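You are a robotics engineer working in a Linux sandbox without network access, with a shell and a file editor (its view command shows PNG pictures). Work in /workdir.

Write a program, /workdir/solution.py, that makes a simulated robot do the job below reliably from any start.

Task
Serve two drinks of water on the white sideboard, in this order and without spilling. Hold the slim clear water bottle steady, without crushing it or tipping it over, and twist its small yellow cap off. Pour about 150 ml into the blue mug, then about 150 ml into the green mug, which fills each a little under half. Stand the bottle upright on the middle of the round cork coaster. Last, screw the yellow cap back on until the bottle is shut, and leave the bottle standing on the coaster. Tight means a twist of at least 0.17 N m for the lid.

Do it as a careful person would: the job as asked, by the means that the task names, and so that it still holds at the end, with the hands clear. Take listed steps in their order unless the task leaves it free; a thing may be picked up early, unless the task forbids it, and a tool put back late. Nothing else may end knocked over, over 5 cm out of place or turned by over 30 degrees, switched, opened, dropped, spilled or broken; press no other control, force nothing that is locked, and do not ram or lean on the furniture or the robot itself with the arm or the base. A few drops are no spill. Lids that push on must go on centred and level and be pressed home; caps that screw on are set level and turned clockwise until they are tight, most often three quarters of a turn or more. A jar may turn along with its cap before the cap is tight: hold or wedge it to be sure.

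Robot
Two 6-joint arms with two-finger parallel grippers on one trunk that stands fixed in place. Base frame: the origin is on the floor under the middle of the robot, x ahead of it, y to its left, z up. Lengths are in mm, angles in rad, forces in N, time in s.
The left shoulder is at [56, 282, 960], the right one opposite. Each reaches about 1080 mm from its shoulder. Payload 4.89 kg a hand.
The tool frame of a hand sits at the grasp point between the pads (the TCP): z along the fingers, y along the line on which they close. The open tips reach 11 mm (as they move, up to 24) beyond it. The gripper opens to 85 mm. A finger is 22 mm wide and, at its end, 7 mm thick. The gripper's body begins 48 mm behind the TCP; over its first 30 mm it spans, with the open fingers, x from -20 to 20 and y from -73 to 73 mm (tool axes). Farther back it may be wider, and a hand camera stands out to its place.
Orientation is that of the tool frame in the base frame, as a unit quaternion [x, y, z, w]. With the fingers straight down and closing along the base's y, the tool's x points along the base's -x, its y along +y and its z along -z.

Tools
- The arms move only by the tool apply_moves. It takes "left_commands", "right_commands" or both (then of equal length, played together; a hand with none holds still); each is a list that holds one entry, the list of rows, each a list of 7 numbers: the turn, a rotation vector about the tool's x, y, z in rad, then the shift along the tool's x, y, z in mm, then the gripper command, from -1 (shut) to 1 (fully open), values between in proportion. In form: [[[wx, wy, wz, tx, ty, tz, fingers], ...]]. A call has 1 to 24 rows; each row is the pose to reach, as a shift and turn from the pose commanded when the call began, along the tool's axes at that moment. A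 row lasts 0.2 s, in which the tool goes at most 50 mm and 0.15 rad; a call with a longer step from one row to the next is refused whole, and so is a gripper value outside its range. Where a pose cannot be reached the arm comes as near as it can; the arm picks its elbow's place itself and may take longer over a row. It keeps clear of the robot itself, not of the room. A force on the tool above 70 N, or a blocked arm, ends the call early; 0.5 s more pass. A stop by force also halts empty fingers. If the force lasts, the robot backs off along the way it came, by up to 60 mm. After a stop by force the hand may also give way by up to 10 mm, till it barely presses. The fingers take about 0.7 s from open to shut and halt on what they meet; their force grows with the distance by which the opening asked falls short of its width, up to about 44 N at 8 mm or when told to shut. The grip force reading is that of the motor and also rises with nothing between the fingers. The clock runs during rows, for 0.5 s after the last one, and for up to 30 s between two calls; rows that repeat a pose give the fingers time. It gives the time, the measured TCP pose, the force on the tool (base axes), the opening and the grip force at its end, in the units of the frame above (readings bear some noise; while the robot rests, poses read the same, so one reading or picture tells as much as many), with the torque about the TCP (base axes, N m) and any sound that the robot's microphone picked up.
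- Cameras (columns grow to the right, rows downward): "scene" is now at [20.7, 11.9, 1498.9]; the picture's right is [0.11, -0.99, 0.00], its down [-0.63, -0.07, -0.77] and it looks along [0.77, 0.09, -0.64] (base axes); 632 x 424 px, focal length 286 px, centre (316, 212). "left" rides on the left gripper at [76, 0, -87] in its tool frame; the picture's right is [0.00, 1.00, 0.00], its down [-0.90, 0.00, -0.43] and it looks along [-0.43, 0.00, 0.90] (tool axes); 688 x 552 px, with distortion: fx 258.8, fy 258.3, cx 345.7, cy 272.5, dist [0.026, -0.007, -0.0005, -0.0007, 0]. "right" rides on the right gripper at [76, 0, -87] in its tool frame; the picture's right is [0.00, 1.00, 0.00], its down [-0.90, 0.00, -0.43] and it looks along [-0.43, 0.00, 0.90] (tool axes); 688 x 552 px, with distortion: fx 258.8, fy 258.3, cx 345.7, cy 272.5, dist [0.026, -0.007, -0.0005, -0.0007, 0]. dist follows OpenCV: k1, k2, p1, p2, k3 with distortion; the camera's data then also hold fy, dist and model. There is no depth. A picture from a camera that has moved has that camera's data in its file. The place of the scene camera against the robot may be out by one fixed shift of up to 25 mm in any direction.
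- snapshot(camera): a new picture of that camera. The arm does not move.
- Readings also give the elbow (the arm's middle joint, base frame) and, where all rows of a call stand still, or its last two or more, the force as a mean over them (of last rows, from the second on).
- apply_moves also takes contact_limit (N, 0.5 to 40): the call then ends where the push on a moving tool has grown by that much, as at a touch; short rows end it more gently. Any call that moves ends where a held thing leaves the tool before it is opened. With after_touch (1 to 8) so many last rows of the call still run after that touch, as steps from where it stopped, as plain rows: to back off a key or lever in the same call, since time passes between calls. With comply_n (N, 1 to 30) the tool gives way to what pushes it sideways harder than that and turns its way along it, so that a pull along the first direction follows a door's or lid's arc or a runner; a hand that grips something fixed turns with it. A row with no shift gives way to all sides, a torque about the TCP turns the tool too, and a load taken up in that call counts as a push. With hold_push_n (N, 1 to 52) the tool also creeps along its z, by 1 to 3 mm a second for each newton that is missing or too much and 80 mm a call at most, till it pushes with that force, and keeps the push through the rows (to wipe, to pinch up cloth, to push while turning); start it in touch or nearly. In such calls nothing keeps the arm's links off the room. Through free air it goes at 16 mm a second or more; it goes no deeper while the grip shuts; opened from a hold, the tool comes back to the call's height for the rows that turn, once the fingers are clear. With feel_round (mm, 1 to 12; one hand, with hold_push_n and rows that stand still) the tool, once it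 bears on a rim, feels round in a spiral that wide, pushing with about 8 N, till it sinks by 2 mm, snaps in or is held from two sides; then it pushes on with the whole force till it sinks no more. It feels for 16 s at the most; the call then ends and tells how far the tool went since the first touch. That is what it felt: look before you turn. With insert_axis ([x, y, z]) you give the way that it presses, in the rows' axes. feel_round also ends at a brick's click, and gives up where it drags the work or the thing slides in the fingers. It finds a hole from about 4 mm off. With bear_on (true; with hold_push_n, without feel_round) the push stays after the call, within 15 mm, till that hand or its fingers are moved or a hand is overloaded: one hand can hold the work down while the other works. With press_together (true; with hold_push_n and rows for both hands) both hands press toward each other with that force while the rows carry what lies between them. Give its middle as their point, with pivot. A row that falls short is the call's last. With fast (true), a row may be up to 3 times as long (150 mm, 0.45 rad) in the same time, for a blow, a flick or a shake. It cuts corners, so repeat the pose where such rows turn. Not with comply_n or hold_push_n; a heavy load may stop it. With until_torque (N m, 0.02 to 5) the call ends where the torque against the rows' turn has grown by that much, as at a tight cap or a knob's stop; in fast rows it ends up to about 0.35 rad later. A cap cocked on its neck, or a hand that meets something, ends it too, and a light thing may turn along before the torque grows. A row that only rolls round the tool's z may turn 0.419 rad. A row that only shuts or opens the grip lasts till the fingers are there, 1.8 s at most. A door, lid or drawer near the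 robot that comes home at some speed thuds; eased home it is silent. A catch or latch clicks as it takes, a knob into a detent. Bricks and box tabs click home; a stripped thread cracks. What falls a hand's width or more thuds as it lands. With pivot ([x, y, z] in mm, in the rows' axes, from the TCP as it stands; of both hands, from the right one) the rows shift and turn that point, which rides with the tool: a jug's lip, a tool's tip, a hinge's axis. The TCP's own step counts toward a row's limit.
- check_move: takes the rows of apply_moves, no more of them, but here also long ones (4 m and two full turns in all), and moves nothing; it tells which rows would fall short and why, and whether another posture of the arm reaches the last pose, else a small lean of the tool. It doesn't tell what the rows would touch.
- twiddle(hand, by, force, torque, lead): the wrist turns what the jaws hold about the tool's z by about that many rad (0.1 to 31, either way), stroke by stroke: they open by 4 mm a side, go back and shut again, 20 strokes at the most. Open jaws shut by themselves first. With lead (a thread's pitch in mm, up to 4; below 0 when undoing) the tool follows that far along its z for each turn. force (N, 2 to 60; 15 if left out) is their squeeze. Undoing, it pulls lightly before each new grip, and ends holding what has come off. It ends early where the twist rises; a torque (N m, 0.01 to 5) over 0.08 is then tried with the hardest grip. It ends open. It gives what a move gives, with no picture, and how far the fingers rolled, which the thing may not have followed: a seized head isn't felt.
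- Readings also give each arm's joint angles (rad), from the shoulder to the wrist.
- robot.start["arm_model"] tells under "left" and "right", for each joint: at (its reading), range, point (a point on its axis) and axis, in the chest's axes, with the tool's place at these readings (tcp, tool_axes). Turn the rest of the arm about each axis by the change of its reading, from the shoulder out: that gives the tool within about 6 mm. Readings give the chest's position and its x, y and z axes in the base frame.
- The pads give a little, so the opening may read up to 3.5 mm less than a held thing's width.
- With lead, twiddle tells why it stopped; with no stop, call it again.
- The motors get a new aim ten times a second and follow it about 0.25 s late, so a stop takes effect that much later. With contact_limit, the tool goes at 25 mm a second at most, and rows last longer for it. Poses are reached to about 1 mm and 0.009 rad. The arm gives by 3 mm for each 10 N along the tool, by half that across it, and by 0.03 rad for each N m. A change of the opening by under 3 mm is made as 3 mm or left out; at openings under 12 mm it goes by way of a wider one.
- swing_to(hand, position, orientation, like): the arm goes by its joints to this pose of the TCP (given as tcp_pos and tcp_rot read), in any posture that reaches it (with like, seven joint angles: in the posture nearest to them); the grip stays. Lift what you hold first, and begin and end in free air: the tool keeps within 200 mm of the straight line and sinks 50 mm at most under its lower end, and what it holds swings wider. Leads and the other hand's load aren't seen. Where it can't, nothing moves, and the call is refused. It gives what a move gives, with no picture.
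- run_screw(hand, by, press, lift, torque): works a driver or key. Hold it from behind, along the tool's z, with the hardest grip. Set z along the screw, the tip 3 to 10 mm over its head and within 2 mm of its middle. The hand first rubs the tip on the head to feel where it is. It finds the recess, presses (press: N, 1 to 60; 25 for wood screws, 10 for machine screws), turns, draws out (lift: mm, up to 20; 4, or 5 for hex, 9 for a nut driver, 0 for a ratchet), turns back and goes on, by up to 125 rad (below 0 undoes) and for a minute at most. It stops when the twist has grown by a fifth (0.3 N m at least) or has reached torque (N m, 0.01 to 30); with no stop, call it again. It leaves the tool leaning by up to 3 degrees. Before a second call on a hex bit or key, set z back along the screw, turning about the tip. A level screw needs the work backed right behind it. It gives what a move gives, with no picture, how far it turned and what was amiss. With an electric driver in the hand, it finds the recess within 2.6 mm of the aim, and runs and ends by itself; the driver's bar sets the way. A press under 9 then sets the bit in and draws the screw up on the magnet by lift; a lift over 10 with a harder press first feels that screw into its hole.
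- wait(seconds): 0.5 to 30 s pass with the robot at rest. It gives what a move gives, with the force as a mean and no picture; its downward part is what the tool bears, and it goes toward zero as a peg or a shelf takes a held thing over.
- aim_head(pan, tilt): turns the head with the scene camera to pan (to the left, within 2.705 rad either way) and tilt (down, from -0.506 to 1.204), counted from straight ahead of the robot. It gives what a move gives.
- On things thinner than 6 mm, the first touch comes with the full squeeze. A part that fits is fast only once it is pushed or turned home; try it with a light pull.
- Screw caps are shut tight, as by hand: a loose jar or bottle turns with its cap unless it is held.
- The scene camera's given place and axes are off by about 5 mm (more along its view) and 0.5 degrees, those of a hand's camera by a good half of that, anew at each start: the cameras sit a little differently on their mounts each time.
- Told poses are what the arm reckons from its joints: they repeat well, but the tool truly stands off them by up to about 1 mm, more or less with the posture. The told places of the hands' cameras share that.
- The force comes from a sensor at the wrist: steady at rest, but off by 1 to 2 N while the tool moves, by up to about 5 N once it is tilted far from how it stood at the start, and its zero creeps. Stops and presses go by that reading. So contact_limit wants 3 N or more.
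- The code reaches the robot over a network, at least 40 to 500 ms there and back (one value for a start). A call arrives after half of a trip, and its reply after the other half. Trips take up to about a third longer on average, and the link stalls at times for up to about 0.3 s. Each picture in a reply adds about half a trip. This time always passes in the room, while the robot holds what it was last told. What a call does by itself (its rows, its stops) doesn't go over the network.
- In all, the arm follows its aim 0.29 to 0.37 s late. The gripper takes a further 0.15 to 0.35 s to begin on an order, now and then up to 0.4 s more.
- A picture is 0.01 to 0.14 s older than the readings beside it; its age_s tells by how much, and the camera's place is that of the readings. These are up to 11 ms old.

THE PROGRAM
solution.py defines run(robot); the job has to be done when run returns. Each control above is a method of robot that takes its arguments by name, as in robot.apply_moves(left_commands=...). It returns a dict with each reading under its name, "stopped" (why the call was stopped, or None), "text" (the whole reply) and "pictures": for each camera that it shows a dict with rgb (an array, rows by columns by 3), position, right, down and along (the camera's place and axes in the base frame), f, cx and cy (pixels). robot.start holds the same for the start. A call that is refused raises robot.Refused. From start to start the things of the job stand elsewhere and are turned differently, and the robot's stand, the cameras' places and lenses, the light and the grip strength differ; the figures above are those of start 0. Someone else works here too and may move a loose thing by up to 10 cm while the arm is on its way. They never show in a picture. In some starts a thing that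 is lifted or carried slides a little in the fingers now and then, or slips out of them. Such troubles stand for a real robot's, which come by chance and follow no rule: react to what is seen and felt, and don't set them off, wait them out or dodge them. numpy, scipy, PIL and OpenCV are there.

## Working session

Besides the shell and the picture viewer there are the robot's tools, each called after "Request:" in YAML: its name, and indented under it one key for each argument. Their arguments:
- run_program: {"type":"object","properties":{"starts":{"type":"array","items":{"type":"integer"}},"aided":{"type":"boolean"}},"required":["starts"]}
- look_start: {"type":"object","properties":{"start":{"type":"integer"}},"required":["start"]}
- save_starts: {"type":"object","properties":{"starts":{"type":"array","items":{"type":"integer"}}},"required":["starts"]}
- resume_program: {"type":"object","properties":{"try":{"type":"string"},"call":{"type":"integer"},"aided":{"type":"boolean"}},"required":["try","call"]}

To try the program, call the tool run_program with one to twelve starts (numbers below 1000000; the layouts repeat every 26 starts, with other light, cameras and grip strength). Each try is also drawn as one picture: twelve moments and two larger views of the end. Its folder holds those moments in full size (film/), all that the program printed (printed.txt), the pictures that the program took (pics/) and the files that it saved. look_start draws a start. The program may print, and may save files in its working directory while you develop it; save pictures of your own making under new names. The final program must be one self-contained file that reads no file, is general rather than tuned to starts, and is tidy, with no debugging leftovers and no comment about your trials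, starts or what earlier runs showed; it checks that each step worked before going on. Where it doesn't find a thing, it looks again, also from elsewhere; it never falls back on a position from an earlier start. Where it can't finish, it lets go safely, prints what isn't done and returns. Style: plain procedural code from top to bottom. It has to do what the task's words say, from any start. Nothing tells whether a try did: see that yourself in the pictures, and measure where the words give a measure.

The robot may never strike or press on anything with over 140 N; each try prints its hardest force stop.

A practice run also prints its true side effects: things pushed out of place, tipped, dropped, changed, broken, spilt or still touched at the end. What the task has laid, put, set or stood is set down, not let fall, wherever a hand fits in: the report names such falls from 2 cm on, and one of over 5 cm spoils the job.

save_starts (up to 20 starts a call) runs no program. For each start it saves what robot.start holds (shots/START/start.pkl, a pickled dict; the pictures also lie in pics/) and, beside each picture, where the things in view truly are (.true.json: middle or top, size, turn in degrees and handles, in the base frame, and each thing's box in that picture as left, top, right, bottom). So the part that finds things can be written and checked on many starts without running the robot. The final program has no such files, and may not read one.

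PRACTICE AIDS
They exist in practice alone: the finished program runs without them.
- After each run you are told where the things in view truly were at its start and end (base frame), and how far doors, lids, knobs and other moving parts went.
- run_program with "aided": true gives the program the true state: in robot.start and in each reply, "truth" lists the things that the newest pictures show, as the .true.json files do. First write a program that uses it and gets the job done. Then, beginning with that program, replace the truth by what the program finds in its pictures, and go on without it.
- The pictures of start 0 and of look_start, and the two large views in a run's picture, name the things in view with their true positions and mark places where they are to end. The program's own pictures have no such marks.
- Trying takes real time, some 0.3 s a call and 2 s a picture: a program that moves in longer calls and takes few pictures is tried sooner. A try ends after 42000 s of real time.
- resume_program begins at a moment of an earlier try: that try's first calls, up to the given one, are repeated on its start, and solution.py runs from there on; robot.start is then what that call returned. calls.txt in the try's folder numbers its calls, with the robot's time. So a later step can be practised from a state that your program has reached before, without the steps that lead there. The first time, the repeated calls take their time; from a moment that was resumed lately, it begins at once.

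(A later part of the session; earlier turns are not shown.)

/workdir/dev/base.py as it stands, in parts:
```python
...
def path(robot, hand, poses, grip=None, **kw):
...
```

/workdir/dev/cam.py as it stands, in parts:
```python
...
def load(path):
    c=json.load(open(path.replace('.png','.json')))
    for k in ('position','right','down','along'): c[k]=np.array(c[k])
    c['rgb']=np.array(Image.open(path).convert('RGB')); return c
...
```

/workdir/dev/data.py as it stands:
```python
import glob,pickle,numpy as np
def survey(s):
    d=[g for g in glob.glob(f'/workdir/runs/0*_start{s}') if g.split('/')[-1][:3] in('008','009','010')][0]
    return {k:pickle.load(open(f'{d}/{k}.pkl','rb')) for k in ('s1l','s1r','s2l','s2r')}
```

```bash
cd /workdir; mkdir -p src; cat > src/a_head.py <<'E'
"""Serve two drinks of water from a screw-cap bottle.

One hand holds the bottle from the side and pours, the other works the cap from above.
Lengths are in mm, angles in rad, forces in N and volumes in ml, in the base frame.
"""
import cv2
import numpy as np
from scipy.ndimage import binary_fill_holes, map_coordinates
from scipy.optimize import least_squares
from scipy.spatial.transform import Rotation

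UP = np.array([0.0, 0.0, 1.0])
SIDE = {"left": 1.0, "right": -1.0}
OTHER = {"left": "right", "right": "left"}

# The things of the job.
MUG_RADIUS, MUG_HEIGHT = 39.0, 95.0
COASTER_HEIGHT = 6.0
CAP_HEIGHT = 13.0
LIP_HEIGHT = 213.0
SHUT_HEIGHT = 216.3

# Each thing as the cameras see it: colour, radius, lower and upper edge, open at the top.
LOOKS = {
    "blue mug": ("blue", 38.6, 1.5, 94.3, True),
    "green mug": ("green", 38.6, 1.5, 94.3, True),
    "coaster": ("cork", 49.8, 1.0, COASTER_HEIGHT, False),
    "bottle": ("yellow", 15.6, 196.5, 215.8, False),
    "neck": ("yellow", 15.2, 196.0, 201.0, False),
    "cap": ("yellow", 15.8, 0.0, 12.5, False),
}

# Straight edges of one half of the open gripper that its own camera sees (tool frame).
GRIPPER_EDGES = np.array([
    [[-10.71, 42.59, -26.08], [-10.75, 42.59, 3.16]],
    [[10.83, 7.99, -49.31], [10.80, 14.95, -49.30]],
    [[11.04, -0.42, -51.60], [10.76, 6.06, -49.76]],
    [[17.33, 20.12, -60.53], [17.38, 29.70, -49.35]],
    [[17.70, 38.46, -57.24], [17.94, 31.61, -65.23]],
    [[-11.01, 59.41, -57.46], [-10.69, 60.77, -45.35]],
    [[12.64, 73.01, -44.14], [12.69, 71.65, -54.48]],
    [[9.70, 45.34, 8.76], [10.52, 50.10, 7.88]],
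])
E
cat > src/b_geom.py <<'E'


# ---------------------------------------------------------------- geometry

def heading(yaw):
    return np.stack([np.cos(yaw), np.sin(yaw), np.zeros_like(yaw, dtype=float)], -1)


def bearing(v):
    return np.arctan2(v[..., 1], v[..., 0])


def wrap(angle):
    return (angle + np.pi) % (2 * np.pi) - np.pi


def rotation(vector):
    return Rotation.from_rotvec(vector).as_matrix()


def level_hand(yaw):
    """Fingers level and pointing along yaw, with the camera on top."""
    return np.column_stack([UP, np.cross(heading(yaw), UP), heading(yaw)])


def down_hand(yaw, lean=0.0):
    """Fingers down and leaning along yaw, with the camera behind them."""
    return level_hand(yaw) @ rotation([0.0, lean - np.pi / 2, 0.0])


def grid(*axes):
    return np.stack(np.meshgrid(*axes, indexing="ij"), -1).reshape(-1, len(axes)).astype(float)
E
cat > src/c_vision.py <<'E'


# ---------------------------------------------------------------- seeing

def project(view, points):
    local = (points - view["position"]) @ view["axes"]
    depth = np.maximum(local[..., 2], 1e-3)
    x, y = local[..., 0] / depth, local[..., 1] / depth
    k1, k2, p1, p2, k3 = view["dist"]
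    x, y = np.clip(x, -3, 3), np.clip(y, -3, 3)
    r2 = np.minimum(x * x + y * y, 4.0)
    gain = 1 + k1 * r2 + k2 * r2 ** 2 + k3 * r2 ** 3
    u = x * gain + 2 * p1 * x * y + p2 * (r2 + 2 * x * x)
    v = y * gain + 2 * p2 * x * y + p1 * (r2 + 2 * y * y)
    return np.stack([view["cx"] + view["f"] * u, view["cy"] + view["fy"] * v], -1)


def sample(image, pixels):
    return map_coordinates(image, [pixels[..., 1] - 0.5, pixels[..., 0] - 0.5], order=1)


def normals_of(lines):
    """Unit normals of polylines whose points run along the last axis but one."""
    along = np.gradient(lines, axis=-2)
    along /= np.linalg.norm(along, axis=-1, keepdims=True) + 1e-9
    return np.stack([along[..., 1], -along[..., 0]], -1)


def falling_edges(image, pixels, normals, reach):
    """The place and the size of the steepest fall of the image along each normal."""
    steps = np.arange(-reach - 1, reach + 1.01, 0.25)
    profile = sample(image, pixels[:, None] + steps[:, None] * normals[:, None])
    fall = profile[:, :-8] - profile[:, 8:]
    near = abs(np.arange(fall.shape[1]) - fall.argmax(1)[:, None]) < 10
    weight = np.clip(fall - 0.6 * fall.max(1)[:, None], 0, None) * near + 1e-9
    shift = (weight * steps[4:-4]).sum(1) / weight.sum(1)
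    return pixels + normals * shift[:, None], fall.max(1)


def shifted(view, mount):
    """The view with its camera shifted and turned along the camera's own axes."""
    return dict(view, position=view["position"] + view["axes"] @ mount[:3],
                axes=view["axes"] @ rotation(mount[3:] / 100))


def as_view(picture):
    """A picture with its camera's axes and its colours relative to the white of the room."""
    rgb = cv2.GaussianBlur(picture["rgb"].astype(np.float32), (0, 0), 0.8)
    grey = rgb.mean(2)
    low, high = np.percentile(grey, [60, 92])
    white = np.median(rgb[(grey >= low) & (grey <= high)], axis=0)
    axes = np.column_stack([picture["right"], picture["down"], picture["along"]])
    return dict(picture, rgb=rgb / white, axes=axes)


def fit_mount(view, position, axes):
    """How a hand's camera sits off its told place, from its view of the open fingers."""
    edges = np.concatenate([GRIPPER_EDGES, GRIPPER_EDGES[:, ::-1] * [1, -1, 1]])
    points = position + np.linspace(edges[:, 0], edges[:, 1], 7, axis=1) @ axes.T
    normals = normals_of(project(view, points)).reshape(-1, 2)
    points = points.reshape(-1, 3)
    dark = 1 - view["rgb"].mean(2)
    shifts = grid(np.arange(-7, 8), np.arange(-7, 8), np.arange(-12, 13))
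    pixels = project(view, points - (shifts @ view["axes"].T)[:, None])
    contrast = sample(dark, pixels - 4 * normals) - sample(dark, pixels + 4 * normals)
    mount = np.r_[shifts[contrast.sum(1).argmax()], 0, 0, 0]
    for reach in (7, 4, 3):
        seen, size = falling_edges(dark, project(shifted(view, mount), points), normals, reach)

        def misfit(m):
            off = ((project(shifted(view, m), points) - seen) * normals).sum(1)
            return np.r_[off[size > 0.15], 0.3 * m / [3, 3, 4, 0.4, 0.4, 0.4]]

        mount = least_squares(misfit, mount, loss="soft_l1", f_scale=0.3).x
    agreeing = (abs(misfit(mount)[:-6]) < 0.7).sum() / len(points)
    return mount if agreeing > 0.6 else None


def colour_maps(view, colour):
    """How much of a colour each pixel has, and the mask of the pixels that count as it."""
    if colour not in view:
        r, g, b = np.moveaxis(view["rgb"], 2, 0)
        if colour == "blue":
            amount, least = b - (r + g) / 2, 0.25
            hue = b > 1.2 * g
        elif colour == "green":
            amount, least = g - np.maximum(r, b), 0.15
            hue = g > 1.25 * b
        else:
            amount, least = np.minimum(r, 1.3 * g) - b, 0.45 if colour == "yellow" else 0.2
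            hue = (g > 1.15 * b) & (g > 0.5 * r)
        mask = hue & (amount > least * (view["rgb"].max(2) + 0.1))
        view[colour] = amount, mask.astype(np.float32)
    return view[colour]


def outline(view, feet, name):
    """Pixels and outward normals round the coloured part of a thing standing at each foot."""
    _, radius, low, high, hollow = LOOKS[name]
    to_camera = view["position"] - feet
    half = np.arccos(np.minimum(radius / np.linalg.norm(to_camera[:, :2], axis=1), 0.9))[:, None]
    t = np.linspace(-0.9, 0.9, 14)
    wall = (low + high) / 2 + (high - low) / 2 * np.linspace(-0.7, 0.7, 6)
    far = (not hollow) & (to_camera[:, 2:] > high)
    parts = [(t * half, low), (np.where(far, np.pi + t * (np.pi - half), -t * half), high)]
    if high - low > 10:
        parts += [(half + 0 * wall, wall), (-half + 0 * wall, wall[::-1])]
    lines = [project(view, feet[:, None] + radius * heading(bearing(to_camera)[:, None] + angle)
                     + np.multiply.outer(height, UP)) for angle, height in parts]
    return np.concatenate(lines, 1), -np.concatenate([normals_of(line) for line in lines], 1)


def outline_contrast(view, feet, name):
    """For each foot, how well the colour fills the outline and ends at it (1 at best)."""
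    colour, radius, low, high, _ = LOOKS[name]
    mask = colour_maps(view, colour)[1]
    middles = feet + UP * (low + high) / 2
    likely = sample(cv2.dilate(mask, np.ones((25, 25))), project(view, middles)) > 0
    contrast = np.zeros(len(feet))
    if likely.any():
        pixels, normals = outline(view, feet[likely], name)
        scale = view["f"] / np.linalg.norm(middles[likely] - view["position"], axis=1)
        step = normals * scale[:, None, None] * radius / 10
        inside = np.maximum(sample(mask, pixels - step), sample(mask, pixels - 2 * step))
        contrast[likely] = (inside - sample(mask, pixels + 2 * step + normals)).mean(1)
    return contrast


def fit_outline(views, foot, name, free_height):
    """Refine a foot by the colour's edges. Also gives the share of the outline that fits."""
    start = foot
    for reach in (5, 3, 2):
        found = []
        for view in views:
            amount, mask = colour_maps(view, LOOKS[name][0])
            pixels, normals = (part[0] for part in outline(view, foot[None], name))
            seen, size = falling_edges(amount, pixels, normals, reach)
            good = (size > 0.03) & (sample(mask, seen - 1.5 * normals) > 0.4)
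            found.append((view, seen, normals, good))

        def misfits(p):
            return [((outline(view, p[None], name)[0][0] - seen) * normals).sum(1)[good]
                    for view, seen, normals, good in found]

        pull = [0.01, 0.01, 0.01 if free_height else 1000.0]
        foot = start + least_squares(lambda d: np.concatenate(misfits(start + d) + [d * pull]),
                                     foot - start, loss="soft_l1", f_scale=0.3).x
    return foot, max((abs(off) < 1.5).sum() for off in misfits(foot)) / len(pixels)


def find(views, name, feet, free_height=False, least=0.5):
    """The foot of a thing, searched for among the given places, or None."""
    contrast = np.array([outline_contrast(view, feet, name) for view in views])
    best = contrast.sum(0).argmax()
    showing = [view for view, value in zip(views, contrast[:, best]) if value > 0.3]
    if not showing:
        return None
    foot, share = fit_outline(showing, feet[best], name, free_height)
    return foot if share >= least else None


def around(point, reach, step):
    span = np.arange(-reach, reach + 0.1, step)
    return point + grid(span, span, [0])
E
cat > dev/tv.py <<'E'
import sys,time; sys.path.insert(0,'dev')
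from data import *
exec(''.join(open(f).read() for f in sorted(glob.glob('src/[abc]_*.py'))))
np.set_printoptions(precision=1,suppress=True,linewidth=170)
def truths(s):
    import json
    t=json.load(open(f'shots/{s}/pics/000_scene.true.json'))['things']; zt=np.mean([t[0]['centre'][2]-106.5,t[1]['centre'][2]-47.5,t[3]['centre'][2]-3,t[0]['foot_top_z'][0]])
    o={}
    for n,x in zip(('bottle','blue mug','green mug','coaster'),t):
        o[n]=np.r_[x['centre'][:2],zt]-(19*heading(np.radians(x['yaw'])) if 'mug' in n else 0)
    return o,t
def views_of(s):
    D=survey(s); V={}
    for k in D:
        c,r,_=D[k]; h='left' if k[2]=='l' else 'right'; v=as_view(c)
        m=fit_mount(v,np.array(r[h+'_tcp_pos']),Rotation.from_quat(r[h+'_tcp_rot']).as_matrix())
        if m is None: print('no mount',s,k); m=np.zeros(6)
        V[k]=shifted(v,m); V[k]['m']=m; V[k]['tool']=Rotation.from_quat(r[h+'_tcp_rot']).as_matrix()
    return V
if __name__=='__main__':
  E={}
  for s in range(26):
    V=views_of(s); T,_=truths(s); out=[]
    for n,p in T.items():
        for st in ('s1','s2'):
            f=find([V[st+'l'],V[st+'r']],n,grid(np.arange(500,1150,5),np.arange(-750,650,5),[p[2]]),True)
            if f is None or np.linalg.norm(f-p)>5: print(s,n,st,None if f is None else f-p)
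            else: E.setdefault((n,st),[]).append(f-p)
    for k in V: E.setdefault(k,[]).append(V[k]['m'])
  np.set_printoptions(precision=2)
  for k,e in E.items(): print(k,len(e),np.mean(e,0),np.std(e,0))
E
time python3 dev/tv.py
```

```text
0 blue mug s1 [-3.8 -2.   5.8]
0 green mug s2 [0.1 1.1 7.5]
1 bottle s1 [  3.    2.2 -10.3]
1 bottle s2 None
1 blue mug s2 [ 3.5  9.6 -5.2]
1 green mug s2 [ 0.5 -2.   6.6]
2 bottle s1 [ 25.   -3.2 -14.6]
2 bottle s2 [ 11.1   4.2 -12.9]
2 blue mug s1 [ 66.7 -20.1 -49. ]
2 blue mug s2 [ 2.4 -0.7  4.7]
2 green mug s1 [ 0.9 -0.8  6.2]
2 green mug s2 [ 2.3 -0.8  6. ]
3 bottle s2 [ 3.2  2.6 -9.2]
3 blue mug s1 [-0.3  2.4  5.5]
3 green mug s1 [ 0.7 -1.3  5. ]
3 green mug s2 [-0.2 -1.7  5.7]
no mount 4 s2l
4 bottle s2 [-0.2  7.7 -3.5]
4 green mug s1 [-1.7  2.6  5.3]
4 green mug s2 [ 4.4  6.9 -0.2]
5 bottle s2 [ 10.8   6.7 -14.2]
5 blue mug s2 [ 1.8  6.7 -6.1]
5 green mug s1 [1.4 0.9 5.4]
6 bottle s1 [ 44.  -10.6 -23.7]
6 blue mug s1 [ 2.9 -0.2  4.3]
6 blue mug s2 [ 5.8 -0.6  3.6]
6 green mug s2 [ 1.7 -9.6 -7.4]
7 bottle s2 [  7.8   9.9 -12.9]
7 blue mug s2 [ 2.4  4.4 -1. ]
7 green mug s1 [-0.3  1.5  6.5]
7 green mug s2 [ 1.9 11.  -8. ]
8 blue mug s1 [-2.7 -0.6  5. ]
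8 green mug s1 [-1.8  1.7  5.4]
8 green mug s2 [-0.5  1.8  4.8]
9 bottle s2 [  2.    2.5 -10.5]
9 blue mug s1 [1.8 0.5 5.8]
9 green mug s1 [1.5 0.6 6.2]
9 green mug s2 [1.3 0.8 5.1]
10 bottle s1 [ 44.5  -0.8 -24.1]
10 bottle s2 [ 18.5  31.1 -17.2]
10 blue mug s1 [ 21.1  -6.3 -15.9]
11 bottle s2 [  5.    7.8 -12.3]
11 blue mug s1 [3.6 2.7 2.7]
11 blue mug s2 [3.5 0.8 4.6]
12 blue mug s1 [-3.2 -0.2  4.6]
12 green mug s2 [ 3.1 -5.  -2.3]
12 coaster s1 [ 1.5 -4.7 -4.3]
12 coaster s2 [-1.9 -4.2 -4.7]
13 bottle s2 [ 13.   10.8 -11.6]
13 blue mug s2 None
13 green mug s1 [-0.7  0.4  5.4]
13 green mug s2 None
14 bottle s1 [ 22.4 -11.8 -12.1]
14 blue mug s2 [ 1.5  6.9 -7.3]
15 bottle s2 [ 10.9   8.9 -11.8]
15 blue mug s2 [  2.8   8.7 -10.7]
16 bottle s2 [ 3.8  4.7 -9.2]
16 blue mug s1 [-2.3 -0.8  6.8]
16 blue mug s2 [0.9 1.5 5.6]
16 green mug s1 [-0.7  1.   5.8]
16 green mug s2 [1.5 2.1 4.6]
17 bottle s1 [ 7.8  4.7 -9.2]
17 bottle s2 [ 0.7  5.3 -4.7]
17 blue mug s2 None
18 bottle s2 [-1.   0.7 -7.2]
18 blue mug s2 None
19 bottle s2 [  1.5  -1.2 -11.6]
19 blue mug s1 [-1.4 -3.3  7.7]
19 blue mug s2 [-0.5 -1.8  5.1]
19 green mug s1 [0.7 1.6 8.7]
20 blue mug s1 [16.3 -3.7 -8.9]
21 bottle s1 [ 29.4   0.4 -11.1]
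21 bottle s2 None
21 green mug s1 [2.6 0.2 4.5]
22 blue mug s2 [  5.9  13.5 -10.7]
23 bottle s2 [ 2.2  3.4 -9.3]
23 blue mug s2 [1.1 1.6 5.5]
23 green mug s2 [0.4 2.  5.7]
24 bottle s2 [-0.7  0.5 -8.3]
24 green mug s2 [-0.3  4.8 -4.2]
25 bottle s1 [ 35.6  -7.5 -18.2]
25 blue mug s2 [1.9 0.9 6.8]
('bottle', 's1') 18 [-0.36  0.12  0.7 ] [0.69 0.89 0.85]
('bottle', 's2') 8 [ 0.4   0.2  -0.05] [1.23 0.72 1.53]
('blue mug', 's2') 10 [ 0.64 -0.    2.71] [1.36 1.18 1.25]
('green mug', 's1') 15 [0.83 0.45 3.36] [1.22 1.19 0.78]
('coaster', 's1') 25 [0.03 0.17 0.81] [0.84 0.8  1.49]
('coaster', 's2') 25 [ 0.7  -0.17  0.26] [1.29 0.63 1.68]
s1l 26 [-0.22  0.07  0.79 -0.08 -0.06  0.02] [1.4  2.   4.3  0.39 0.31 0.26]
s1r 26 [ 0.35  1.93 -0.9   0.04  0.03  0.14] [1.79 1.57 2.99 0.31 0.32 0.31]
s2l 26 [-0.21  0.12  0.29 -0.08 -0.    0.03] [1.34 1.95 4.28 0.4  0.31 0.27]
s2r 26 [ 0.49  1.78 -0.84 -0.14 -0.11  0.13] [1.8  1.71 2.9  0.39 0.31 0.34]
('blue mug', 's1') 14 [0.51 0.49 3.52] [1.13 1.13 0.73]
('green mug', 's2') 12 [1.76 0.33 3.05] [1.39 0.94 1.28]
real	0m32.944s
user	0m30.328s
sys	0m1.493s
```

```bash
cd /workdir && ls && ls src dev runs | head -150 && nproc && free -g
```

```text
dev
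pics
runs
shots
solution.py
src
start0
dev:
base.py
cam.py
data.py
e1.py
e2.py
e3.py
e4.py
e5.py
e6.py
fingers.pkl
fingers.py
mont.py
top.py
tv.py

runs:
003_start0
004_start0
005_start0
005_start1
005_start2
005_start3
006_start0
007_start0
008_start0
008_start1
008_start10
008_start11
008_start2
008_start3
008_start4
008_start5
008_start6
008_start7
008_start8
008_start9
009_start12
009_start13
009_start14
009_start15
009_start16
009_start17
009_start18
009_start19
009_start20
009_start21
009_start22
009_start23
010_start24
010_start25

src:
a_head.py
b_geom.py
c_vision.py
2
               total        used        free      shared  buff/cache   available
Mem:               3           0           3           0           0           3
Swap:              0           0           0
```

```bash
cd /workdir && cat src/a_head.py src/b_geom.py src/c_vision.py
```

```text
"""Serve two drinks of water from a screw-cap bottle.

One hand holds the bottle from the side and pours, the other works the cap from above.
Lengths are in mm, angles in rad, forces in N and volumes in ml, in the base frame.
"""
import cv2
import numpy as np
from scipy.ndimage import binary_fill_holes, map_coordinates
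from scipy.optimize import least_squares
from scipy.spatial.transform import Rotation

UP = np.array([0.0, 0.0, 1.0])
SIDE = {"left": 1.0, "right": -1.0}
OTHER = {"left": "right", "right": "left"}

# The things of the job.
MUG_RADIUS, MUG_HEIGHT = 39.0, 95.0
COASTER_HEIGHT = 6.0
CAP_HEIGHT = 13.0
LIP_HEIGHT = 213.0
SHUT_HEIGHT = 216.3

# Each thing as the cameras see it: colour, radius, lower and upper edge, open at the top.
LOOKS = {
    "blue mug": ("blue", 38.6, 1.5, 94.3, True),
    "green mug": ("green", 38.6, 1.5, 94.3, True),
    "coaster": ("cork", 49.8, 1.0, COASTER_HEIGHT, False),
    "bottle": ("yellow", 15.6, 196.5, 215.8, False),
    "neck": ("yellow", 15.2, 196.0, 201.0, False),
    "cap": ("yellow", 15.8, 0.0, 12.5, False),
}

# Straight edges of one half of the open gripper that its own camera sees (tool frame).
GRIPPER_EDGES = np.array([
    [[-10.71, 42.59, -26.08], [-10.75, 42.59, 3.16]],
    [[10.83, 7.99, -49.31], [10.80, 14.95, -49.30]],
    [[11.04, -0.42, -51.60], [10.76, 6.06, -49.76]],
    [[17.33, 20.12, -60.53], [17.38, 29.70, -49.35]],
    [[17.70, 38.46, -57.24], [17.94, 31.61, -65.23]],
    [[-11.01, 59.41, -57.46], [-10.69, 60.77, -45.35]],
    [[12.64, 73.01, -44.14], [12.69, 71.65, -54.48]],
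    [[9.70, 45.34, 8.76], [10.52, 50.10, 7.88]],
])


# ---------------------------------------------------------------- geometry

def heading(yaw):
    return np.stack([np.cos(yaw), np.sin(yaw), np.zeros_like(yaw, dtype=float)], -1)


def bearing(v):
    return np.arctan2(v[..., 1], v[..., 0])


def wrap(angle):
    return (angle + np.pi) % (2 * np.pi) - np.pi


def rotation(vector):
    return Rotation.from_rotvec(vector).as_matrix()


def level_hand(yaw):
    """Fingers level and pointing along yaw, with the camera on top."""
    return np.column_stack([UP, np.cross(heading(yaw), UP), heading(yaw)])


def down_hand(yaw, lean=0.0):
    """Fingers down and leaning along yaw, with the camera behind them."""
    return level_hand(yaw) @ rotation([0.0, lean - np.pi / 2, 0.0])


def grid(*axes):
    return np.stack(np.meshgrid(*axes, indexing="ij"), -1).reshape(-1, len(axes)).astype(float)


# ---------------------------------------------------------------- seeing

def project(view, points):
    local = (points - view["position"]) @ view["axes"]
    depth = np.maximum(local[..., 2], 1e-3)
    x, y = local[..., 0] / depth, local[..., 1] / depth
    k1, k2, p1, p2, k3 = view["dist"]
    x, y = np.clip(x, -3, 3), np.clip(y, -3, 3)
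    r2 = np.minimum(x * x + y * y, 4.0)
    gain = 1 + k1 * r2 + k2 * r2 ** 2 + k3 * r2 ** 3
    u = x * gain + 2 * p1 * x * y + p2 * (r2 + 2 * x * x)
    v = y * gain + 2 * p2 * x * y + p1 * (r2 + 2 * y * y)
    return np.stack([view["cx"] + view["f"] * u, view["cy"] + view["fy"] * v], -1)


def sample(image, pixels):
    return map_coordinates(image, [pixels[..., 1] - 0.5, pixels[..., 0] - 0.5], order=1)


def normals_of(lines):
    """Unit normals of polylines whose points run along the last axis but one."""
    along = np.gradient(lines, axis=-2)
    along /= np.linalg.norm(along, axis=-1, keepdims=True) + 1e-9
    return np.stack([along[..., 1], -along[..., 0]], -1)


def falling_edges(image, pixels, normals, reach):
    """The place and the size of the steepest fall of the image along each normal."""
    steps = np.arange(-reach - 1, reach + 1.01, 0.25)
    profile = sample(image, pixels[:, None] + steps[:, None] * normals[:, None])
    fall = profile[:, :-8] - profile[:, 8:]
    near = abs(np.arange(fall.shape[1]) - fall.argmax(1)[:, None]) < 10
    weight = np.clip(fall - 0.6 * fall.max(1)[:, None], 0, None) * near + 1e-9
    shift = (weight * steps[4:-4]).sum(1) / weight.sum(1)
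    return pixels + normals * shift[:, None], fall.max(1)


def shifted(view, mount):
    """The view with its camera shifted and turned along the camera's own axes."""
    return dict(view, position=view["position"] + view["axes"] @ mount[:3],
                axes=view["axes"] @ rotation(mount[3:] / 100))


def as_view(picture):
    """A picture with its camera's axes and its colours relative to the white of the room."""
    rgb = cv2.GaussianBlur(picture["rgb"].astype(np.float32), (0, 0), 0.8)
    grey = rgb.mean(2)
    low, high = np.percentile(grey, [60, 92])
    white = np.median(rgb[(grey >= low) & (grey <= high)], axis=0)
    axes = np.column_stack([picture["right"], picture["down"], picture["along"]])
    return dict(picture, rgb=rgb / white, axes=axes)


def fit_mount(view, position, axes):
    """How a hand's camera sits off its told place, from its view of the open fingers."""
    edges = np.concatenate([GRIPPER_EDGES, GRIPPER_EDGES[:, ::-1] * [1, -1, 1]])
    points = position + np.linspace(edges[:, 0], edges[:, 1], 7, axis=1) @ axes.T
    normals = normals_of(project(view, points)).reshape(-1, 2)
    points = points.reshape(-1, 3)
    dark = 1 - view["rgb"].mean(2)
    shifts = grid(np.arange(-7, 8), np.arange(-7, 8), np.arange(-12, 13))
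    pixels = project(view, points - (shifts @ view["axes"].T)[:, None])
    contrast = sample(dark, pixels - 4 * normals) - sample(dark, pixels + 4 * normals)
    mount = np.r_[shifts[contrast.sum(1).argmax()], 0, 0, 0]
    for reach in (7, 4, 3):
        seen, size = falling_edges(dark, project(shifted(view, mount), points), normals, reach)

        def misfit(m):
            off = ((project(shifted(view, m), points) - seen) * normals).sum(1)
            return np.r_[off[size > 0.15], 0.3 * m / [3, 3, 4, 0.4, 0.4, 0.4]]

        mount = least_squares(misfit, mount, loss="soft_l1", f_scale=0.3).x
    agreeing = (abs(misfit(mount)[:-6]) < 0.7).sum() / len(points)
    return mount if agreeing > 0.6 else None


def colour_maps(view, colour):
    """How much of a colour each pixel has, and the mask of the pixels that count as it."""
    if colour not in view:
        r, g, b = np.moveaxis(view["rgb"], 2, 0)
        if colour == "blue":
            amount, least = b - (r + g) / 2, 0.25
            hue = b > 1.2 * g
        elif colour == "green":
            amount, least = g - np.maximum(r, b), 0.15
            hue = g > 1.25 * b
        else:
            amount, least = np.minimum(r, 1.3 * g) - b, 0.45 if colour == "yellow" else 0.2
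            hue = (g > 1.15 * b) & (g > 0.5 * r)
        mask = hue & (amount > least * (view["rgb"].max(2) + 0.1))
        view[colour] = amount, mask.astype(np.float32)
    return view[colour]


def outline(view, feet, name):
    """Pixels and outward normals round the coloured part of a thing standing at each foot."""
    _, radius, low, high, hollow = LOOKS[name]
    to_camera = view["position"] - feet
    half = np.arccos(np.minimum(radius / np.linalg.norm(to_camera[:, :2], axis=1), 0.9))[:, None]
    t = np.linspace(-0.9, 0.9, 14)
    wall = (low + high) / 2 + (high - low) / 2 * np.linspace(-0.7, 0.7, 6)
    far = (not hollow) & (to_camera[:, 2:] > high)
    parts = [(t * half, low), (np.where(far, np.pi + t * (np.pi - half), -t * half), high)]
    if high - low > 10:
        parts += [(half + 0 * wall, wall), (-half + 0 * wall, wall[::-1])]
    lines = [project(view, feet[:, None] + radius * heading(bearing(to_camera)[:, None] + angle)
                     + np.multiply.outer(height, UP)) for angle, height in parts]
    return np.concatenate(lines, 1), -np.concatenate([normals_of(line) for line in lines], 1)


def outline_contrast(view, feet, name):
    """For each foot, how well the colour fills the outline and ends at it (1 at best)."""
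    colour, radius, low, high, _ = LOOKS[name]
    mask = colour_maps(view, colour)[1]
    middles = feet + UP * (low + high) / 2
    likely = sample(cv2.dilate(mask, np.ones((25, 25))), project(view, middles)) > 0
    contrast = np.zeros(len(feet))
    if likely.any():
        pixels, normals = outline(view, feet[likely], name)
        scale = view["f"] / np.linalg.norm(middles[likely] - view["position"], axis=1)
        step = normals * scale[:, None, None] * radius / 10
        inside = np.maximum(sample(mask, pixels - step), sample(mask, pixels - 2 * step))
        contrast[likely] = (inside - sample(mask, pixels + 2 * step + normals)).mean(1)
    return contrast


def fit_outline(views, foot, name, free_height):
    """Refine a foot by the colour's edges. Also gives the share of the outline that fits."""
    start = foot
    for reach in (5, 3, 2):
        found = []
        for view in views:
            amount, mask = colour_maps(view, LOOKS[name][0])
            pixels, normals = (part[0] for part in outline(view, foot[None], name))
            seen, size = falling_edges(amount, pixels, normals, reach)
            good = (size > 0.03) & (sample(mask, seen - 1.5 * normals) > 0.4)
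            found.append((view, seen, normals, good))

        def misfits(p):
            return [((outline(view, p[None], name)[0][0] - seen) * normals).sum(1)[good]
                    for view, seen, normals, good in found]

        pull = [0.01, 0.01, 0.01 if free_height else 1000.0]
        foot = start + least_squares(lambda d: np.concatenate(misfits(start + d) + [d * pull]),
                                     foot - start, loss="soft_l1", f_scale=0.3).x
    return foot, max((abs(off) < 1.5).sum() for off in misfits(foot)) / len(pixels)


def find(views, name, feet, free_height=False, least=0.5):
    """The foot of a thing, searched for among the given places, or None."""
    contrast = np.array([outline_contrast(view, feet, name) for view in views])
    best = contrast.sum(0).argmax()
    showing = [view for view, value in zip(views, contrast[:, best]) if value > 0.3]
    if not showing:
        return None
    foot, share = fit_outline(showing, feet[best], name, free_height)
    return foot if share >= least else None


def around(point, reach, step):
    span = np.arange(-reach, reach + 0.1, step)
    return point + grid(span, span, [0])
```

```bash
cd /workdir && cat dev/base.py dev/data.py dev/tv.py dev/mont.py
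```

```text
import time, pickle
import numpy as np
import cv2
from scipy.spatial.transform import Rotation as Rot, Slerp

UP = np.array([0., 0., 1.])
S = {}

def heading(a):
    return np.array([np.cos(a), np.sin(a), 0.])

def turn(axis, a):
    return Rot.from_rotvec(np.asarray(axis, float) * a).as_matrix()

def side_R(yaw, pitch=0.):
    z = heading(yaw) * np.cos(pitch) - UP * np.sin(pitch)
    x = heading(yaw) * np.sin(pitch) + UP * np.cos(pitch)
    return np.column_stack([x, np.cross(z, x), z])

def down_R(yaw, lean=0.):
    z = heading(yaw) * np.sin(lean) - UP * np.cos(lean)
    x = -heading(yaw) * np.cos(lean) - UP * np.sin(lean)
    return np.column_stack([x, np.cross(z, x), z])

def ik(hand, p, R, flip):
    s = 1. if hand == 'left' else -1.
    B = np.array([60., 420. * s, 960.])
    w = p - 242. * R[:, 2] - B
    r = np.hypot(w[0], w[1])
    psi = np.arctan2(w[1], w[0]) + s * np.arcsin(133.5 / r)
    e = heading(psi); n = np.cross(UP, e)
    z = R[:, 2]
    d = np.cross(z, n); d /= np.linalg.norm(d)
    if flip: d = -d
    phi = np.arctan2(-d[2], d @ e)
    c = w - 100. * d
    a, h = c @ e, c[2]
    D = (a * a + h * h - 425. ** 2 - 392. ** 2) / (2 * 425. * 392.)
    q3 = np.arccos(np.clip(D, -1, 1))
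    q1 = np.arctan2(a, h) - np.arctan2(392 * np.sin(q3), 425 + 392 * np.cos(q3))
    q4 = q1 + q3 - phi
    q5 = np.arccos(-s * z @ n) * (-1 if flip else 1)
    q6 = -s * np.arctan2(np.cross(-d, R[:, 0]) @ z, -d @ R[:, 0])
    return [float(v) for v in (-s * psi, q1, 0, q3, q4, q5, q6)]

def note(r):
    S['r'] = r
    return r

def pose(hand):
    r = S['r']
    return np.array(r[hand + '_tcp_pos']), Rot.from_quat(r[hand + '_tcp_rot']).as_matrix()

def gcmd(mm):
    return float(np.clip(mm / 42.5 - 1, -1, 1))

def show(tag, hand):
    r = S['r']
    print(tag, 't', r['t'], 'p', r[hand + '_tcp_pos'], 'F', r[hand + '_wrist_force'], 'T', r[hand + '_torque'], 'gap', r[hand + '_finger_gap'], 'gf', r[hand + '_grip_force'], r['stopped'] or '', r.get('sound', ''))

def path(robot, hand, poses, grip=None, **kw):
    if grip is not None: S[hand] = grip
    for i in range(0, len(poses), 24):
        p0, R0 = pose(hand)
        rows = [[*Rot.from_matrix(R0.T @ R).as_rotvec(), *(R0.T @ (p - p0)), gcmd(S.get(hand, 85))] for p, R in poses[i:i + 24]]
        r = note(robot.apply_moves(**{hand + '_commands': [[[float(v) for v in row] for row in rows]]}, **kw))
        if r['stopped']: break
    return r

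def move(robot, hand, p, R=None, grip=None, step=35., astep=0.12, **kw):
    p0, R0 = pose(hand)
    p = np.array(p, float)
    if R is None: R = R0
    w = Rot.from_matrix(R0.T @ R).as_rotvec()
    n = int(max(np.linalg.norm(p - p0) / step, np.linalg.norm(w) / astep)) + 1
    return path(robot, hand, [(p0 + (p - p0) * k / n, R0 @ turn(w, k / n)) for k in range(1, n + 1)], grip, **kw)

def rows(robot, hand, rws, **kw):
    return note(robot.apply_moves(**{hand + '_commands': [[[float(v) for v in row] + [gcmd(S.get(hand, 85))] for row in rws]]}, **kw))

def grip(robot, hand, mm, n=2, **kw):
    S[hand] = mm
    return rows(robot, hand, [[0] * 6] * n, **kw)

def swing(robot, hand, p, R, flip):
    p = np.array(p, float)
    return note(robot.swing_to(hand=hand, position=p.tolist(), orientation=Rot.from_matrix(R).as_quat().tolist(), like=ik(hand, p, R, flip)))

def snap(robot, cam, name):
    r = robot.snapshot(camera=cam)
    pickle.dump((dict(r['pictures'][cam]), {k: v for k, v in S['r'].items() if k != 'pictures'}, r.get('truth')), open(name + '.pkl', 'wb'))
    return r

def truth(r, name):
    t = r['truth']
    t = t['things'] if isinstance(t, dict) else t
    return [x for x in t if name in x['name']]
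import glob,pickle,numpy as np
def survey(s):
    d=[g for g in glob.glob(f'/workdir/runs/0*_start{s}') if g.split('/')[-1][:3] in('008','009','010')][0]
    return {k:pickle.load(open(f'{d}/{k}.pkl','rb')) for k in ('s1l','s1r','s2l','s2r')}
import sys,time; sys.path.insert(0,'dev')
from data import *
exec(''.join(open(f).read() for f in sorted(glob.glob('src/[abc]_*.py'))))
np.set_printoptions(precision=1,suppress=True,linewidth=170)
def truths(s):
    import json
    t=json.load(open(f'shots/{s}/pics/000_scene.true.json'))['things']; zt=np.mean([t[0]['centre'][2]-106.5,t[1]['centre'][2]-47.5,t[3]['centre'][2]-3,t[0]['foot_top_z'][0]])
    o={}
    for n,x in zip(('bottle','blue mug','green mug','coaster'),t):
        o[n]=np.r_[x['centre'][:2],zt]-(19*heading(np.radians(x['yaw'])) if 'mug' in n else 0)
    return o,t
def views_of(s):
    D=survey(s); V={}
    for k in D:
        c,r,_=D[k]; h='left' if k[2]=='l' else 'right'; v=as_view(c)
        m=fit_mount(v,np.array(r[h+'_tcp_pos']),Rotation.from_quat(r[h+'_tcp_rot']).as_matrix())
        if m is None: print('no mount',s,k); m=np.zeros(6)
        V[k]=shifted(v,m); V[k]['m']=m; V[k]['tool']=Rotation.from_quat(r[h+'_tcp_rot']).as_matrix()
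    return V
if __name__=='__main__':
  E={}
  for s in range(26):
    V=views_of(s); T,_=truths(s); out=[]
    for n,p in T.items():
        for st in ('s1','s2'):
            f=find([V[st+'l'],V[st+'r']],n,grid(np.arange(500,1150,5),np.arange(-750,650,5),[p[2]]),True)
            if f is None or np.linalg.norm(f-p)>5: print(s,n,st,None if f is None else f-p)
            else: E.setdefault((n,st),[]).append(f-p)
    for k in V: E.setdefault(k,[]).append(V[k]['m'])
  np.set_printoptions(precision=2)
  for k,e in E.items(): print(k,len(e),np.mean(e,0),np.std(e,0))
import sys, numpy as np
from PIL import Image, ImageDraw
# usage: mont.py out cols scale files...
out,cols,sc=sys.argv[1],int(sys.argv[2]),float(sys.argv[3]); fs=sys.argv[4:]
ims=[]
for f in fs:
    im=Image.open(f).convert('RGB')
    if 'left' in f or 'right' in f: im=im.rotate(180)
    a=np.array(im).astype(float); a=np.clip(a*min(2.2,235/np.percentile(a,99)),0,255); im=Image.fromarray(a.astype('uint8'))
    im=im.resize((int(im.width*sc),int(im.height*sc)),Image.LANCZOS); ImageDraw.Draw(im).text((3,3),'/'.join(f.split('/')[-3:]),fill=(255,255,0)); ims.append(im)
w=max(i.width for i in ims);h=max(i.height for i in ims)
M=Image.new('RGB',(w*cols,h*((len(ims)+cols-1)//cols)))
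for k,i in enumerate(ims): M.paste(i,(w*(k%cols),h*(k//cols)))
M.save(out)
```

View /workdir/start0/pics/000_scene.png

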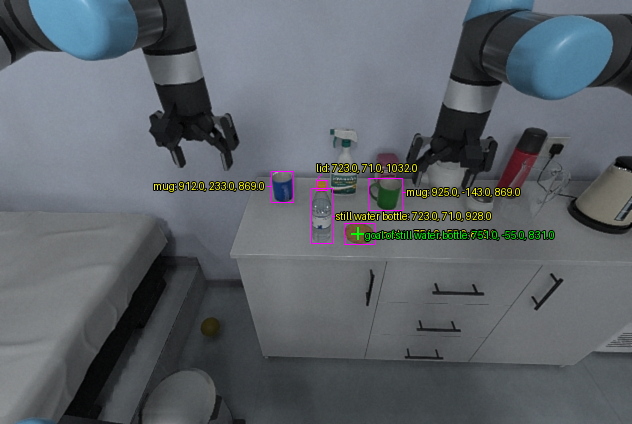

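```bash
cd /workdir && cat dev/top.py dev/e6.py dev/e5.py; ls runs/008_start0 runs/008_start0/pics runs/007_start0 runs/004_start0; cat shots/0/pics/000_scene.true.json | head -c 3000
```

```text
import sys,glob; sys.path.insert(0,'dev')
from cam import *
M=np.zeros((7*290,4*520,3),'uint8')
for s in range(26):
    d=[g for g in glob.glob(f'runs/0*_start{s}') if g[5:8] in('008','009','010')][0]
    c,r,t=pickle.load(open(d+'/s2l.pkl','rb')); c2,_,t2=pickle.load(open(d+'/s2r.pkl','rb'))
    zt=t[0]['foot_top_z'][0]
    a=plane(c,[0,0,zt],np.array([0,-1,0.]),np.array([1.,0,0]),(-560,100),(500,1200),.4,0)
    b=plane(c2,[0,0,zt],np.array([0,-1,0.]),np.array([1.,0,0]),(100,720),(500,1200),.4,0)
    im=np.hstack([a,b]).copy()
    for x in t2:
        if 'size' in x and x['foot_top_z'][0]<zt+5:
            cv2.circle(im,(int((560-x['centre'][1])*.4),int((1200-x['centre'][0])*.4)),int(x['size'][1]*.2),(255,0,0),1)
            if s==1: print(x)
    cv2.putText(im,str(s),(5,25),0,.8,(255,255,0),2)
    M[290*(s//4):290*(s//4)+im.shape[0],520*(s%4):520*(s%4)+im.shape[1]]=im
Image.fromarray(M).save('/tmp/m.png')
def both(robot, tg, n=8):
    cm={}
    for h,(p,R) in tg.items():
        p0,R0=pose(h); w=Rot.from_matrix(R0.T@R).as_rotvec(); d=R0.T@(np.array(p)-p0)
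        cm[h+'_commands']=[[[*map(float,w*k/n),*map(float,d*k/n),1.] for k in range(1,n+1)]]
    note(robot.apply_moves(**cm))
def run(robot):
    note(robot.start)
    both(robot,{'left':([580,280,1230],down_R(-0.25,0.3)),'right':([580,-260,1230],down_R(0.25,0.3))},10)
    snap(robot,'left','s1l');snap(robot,'right','s1r')
    both(robot,{'left':([740,150,1230],down_R(-0.1,0.1)),'right':([720,-300,1230],down_R(0.1,0.1))},6)
    snap(robot,'left','s2l');snap(robot,'right','s2r')
def run(robot):
    note(robot.start)
    S['right']=26
    grip(robot,'left',57,3)
    move(robot,'right',[700,0,1150],down_R(1.6))
    move(robot,'right',[650,-200,1150],down_R(0.6))
    mug=np.array([912,233,822.]); yaw=-0.1
    R0=side_R(yaw); d=R0[:,1]
    def pp(th):
        R=R0@turn([0,0,1],th)
        lip=np.array([213-114,11,0.])
        low=(213*np.cos(th)+21*np.sin(th))
        h=max(95+20,low+15)
        back=12+np.clip(np.radians(55)-th,0,9)*60
        return mug+UP*h-d*back-R@lip,R
    p,_=pose('left'); move(robot,'left',p+UP*30)
    move(robot,'left',[740,330,990],R0)
    move(robot,'left',*pp(0))
    move(robot,'right',[740,130,1030],down_R(0.45,1.0))
    def w(tag):
        r=note(robot.wait(seconds=0.5)); R=pose('left')[1]
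        t=[x for x in r['truth'] if 'water' in x['name']]
        print(tag,r['t'],round(np.degrees(np.arccos(R[2,0])),2),r['left_mean force'],r['left_torque'],r['left_finger_gap'],r['left_grip_force'],t and t[0]['tilt'],r.get('heard',''))
    w(0); a=0
    snap(robot,'right','p0')
    for b in [20,40,50,55,60,62,64,66,68,70,71,72,73,74,75,76,77,78,79,80,81,82,83,84,85,86,87]:
        r=path(robot,'left',[pp(np.radians(x)) for x in np.linspace(a,b,int((b-a)/4)+2)[1:]]); a=b
        print('   ',r['t'],r['left_wrist_force'],r.get('heard',''),r['stopped'] or '')
        w(b); w(b)
        if b in (60,72,76,80,84): snap(robot,'right','p%d'%b)
        if b in (60,80): snap(robot,'left','q%d'%b)
    for k in range(5): w(a)
    for b in [85,80,75,70,65,60,50,40,20,0]:
        path(robot,'left',[pp(np.radians(x)) for x in np.linspace(a,b,int((a-b)/4)+2)[1:]]); a=b
        w(b)
    snap(robot,'left','q0')
    move(robot,'right',[860,190,1100],down_R(0.45,0.4)); snap(robot,'right','pm'); print(S['r']['truth'])
runs/004_start0:
b1.pkl
b2.pkl
b3.pkl
b4.pkl
b5.pkl
b6.pkl
b7.pkl
b8.pkl
b9.pkl
calls.txt
film
film.png
pics
printed.txt
solution.py

runs/007_start0:
calls.txt
film
film.png
p0.pkl
p60.pkl
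p72.pkl
p76.pkl
p80.pkl
p84.pkl
pics
pm.pkl
printed.txt
q0.pkl
q60.pkl
q80.pkl
solution.py

runs/008_start0:
calls.txt
film
film.png
pics
printed.txt
s1l.pkl
s1r.pkl
s2l.pkl
s2r.pkl
solution.py

runs/008_start0/pics:
000_left.json
000_left.png
000_right.json
000_right.png
000_scene.json
000_scene.png
002_left.json
002_left.png
003_right.json
003_right.png
006_left.json
006_left.png
007_right.json
007_right.png
{"time_s": 0.0, "things": [{"name": "still water bottle", "centre": [723.0, 71.0, 928.0], "size": [64.0, 64.0, 213.0], "yaw": 88.0, "tilt": 0, "foot_top_z": [822.0, 1035.0], "box": [311, 188, 332, 243]}, {"name": "mug", "centre": [912.0, 233.0, 869.0], "size": [116.0, 78.0, 95.0], "yaw": -156.0, "tilt": 0, "foot_top_z": [822.0, 917.0], "handles": [[863.0, 211.0, 877.0]], "box": [271, 171, 293, 202]}, {"name": "mug", "centre": [925.0, -143.0, 869.0], "size": [116.0, 78.0, 95.0], "yaw": 79.0, "tilt": 0, "foot_top_z": [822.0, 917.0], "handles": [[936.0, -90.0, 877.0]], "box": [368, 178, 402, 210]}, {"name": "coaster", "centre": [751.0, -55.0, 825.0], "size": [100.0, 100.0, 6.0], "yaw": -15.0, "tilt": 0, "foot_top_z": [822.0, 828.0], "box": [344, 223, 374, 244]}, {"name": "lid", "centre": [723.0, 71.0, 1032.0], "size": [32.0, 32.0, 13.0], "yaw": 88.0, "tilt": 0, "foot_top_z": [1025.0, 1038.0], "box": [316, 180, 327, 190]}]}
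```

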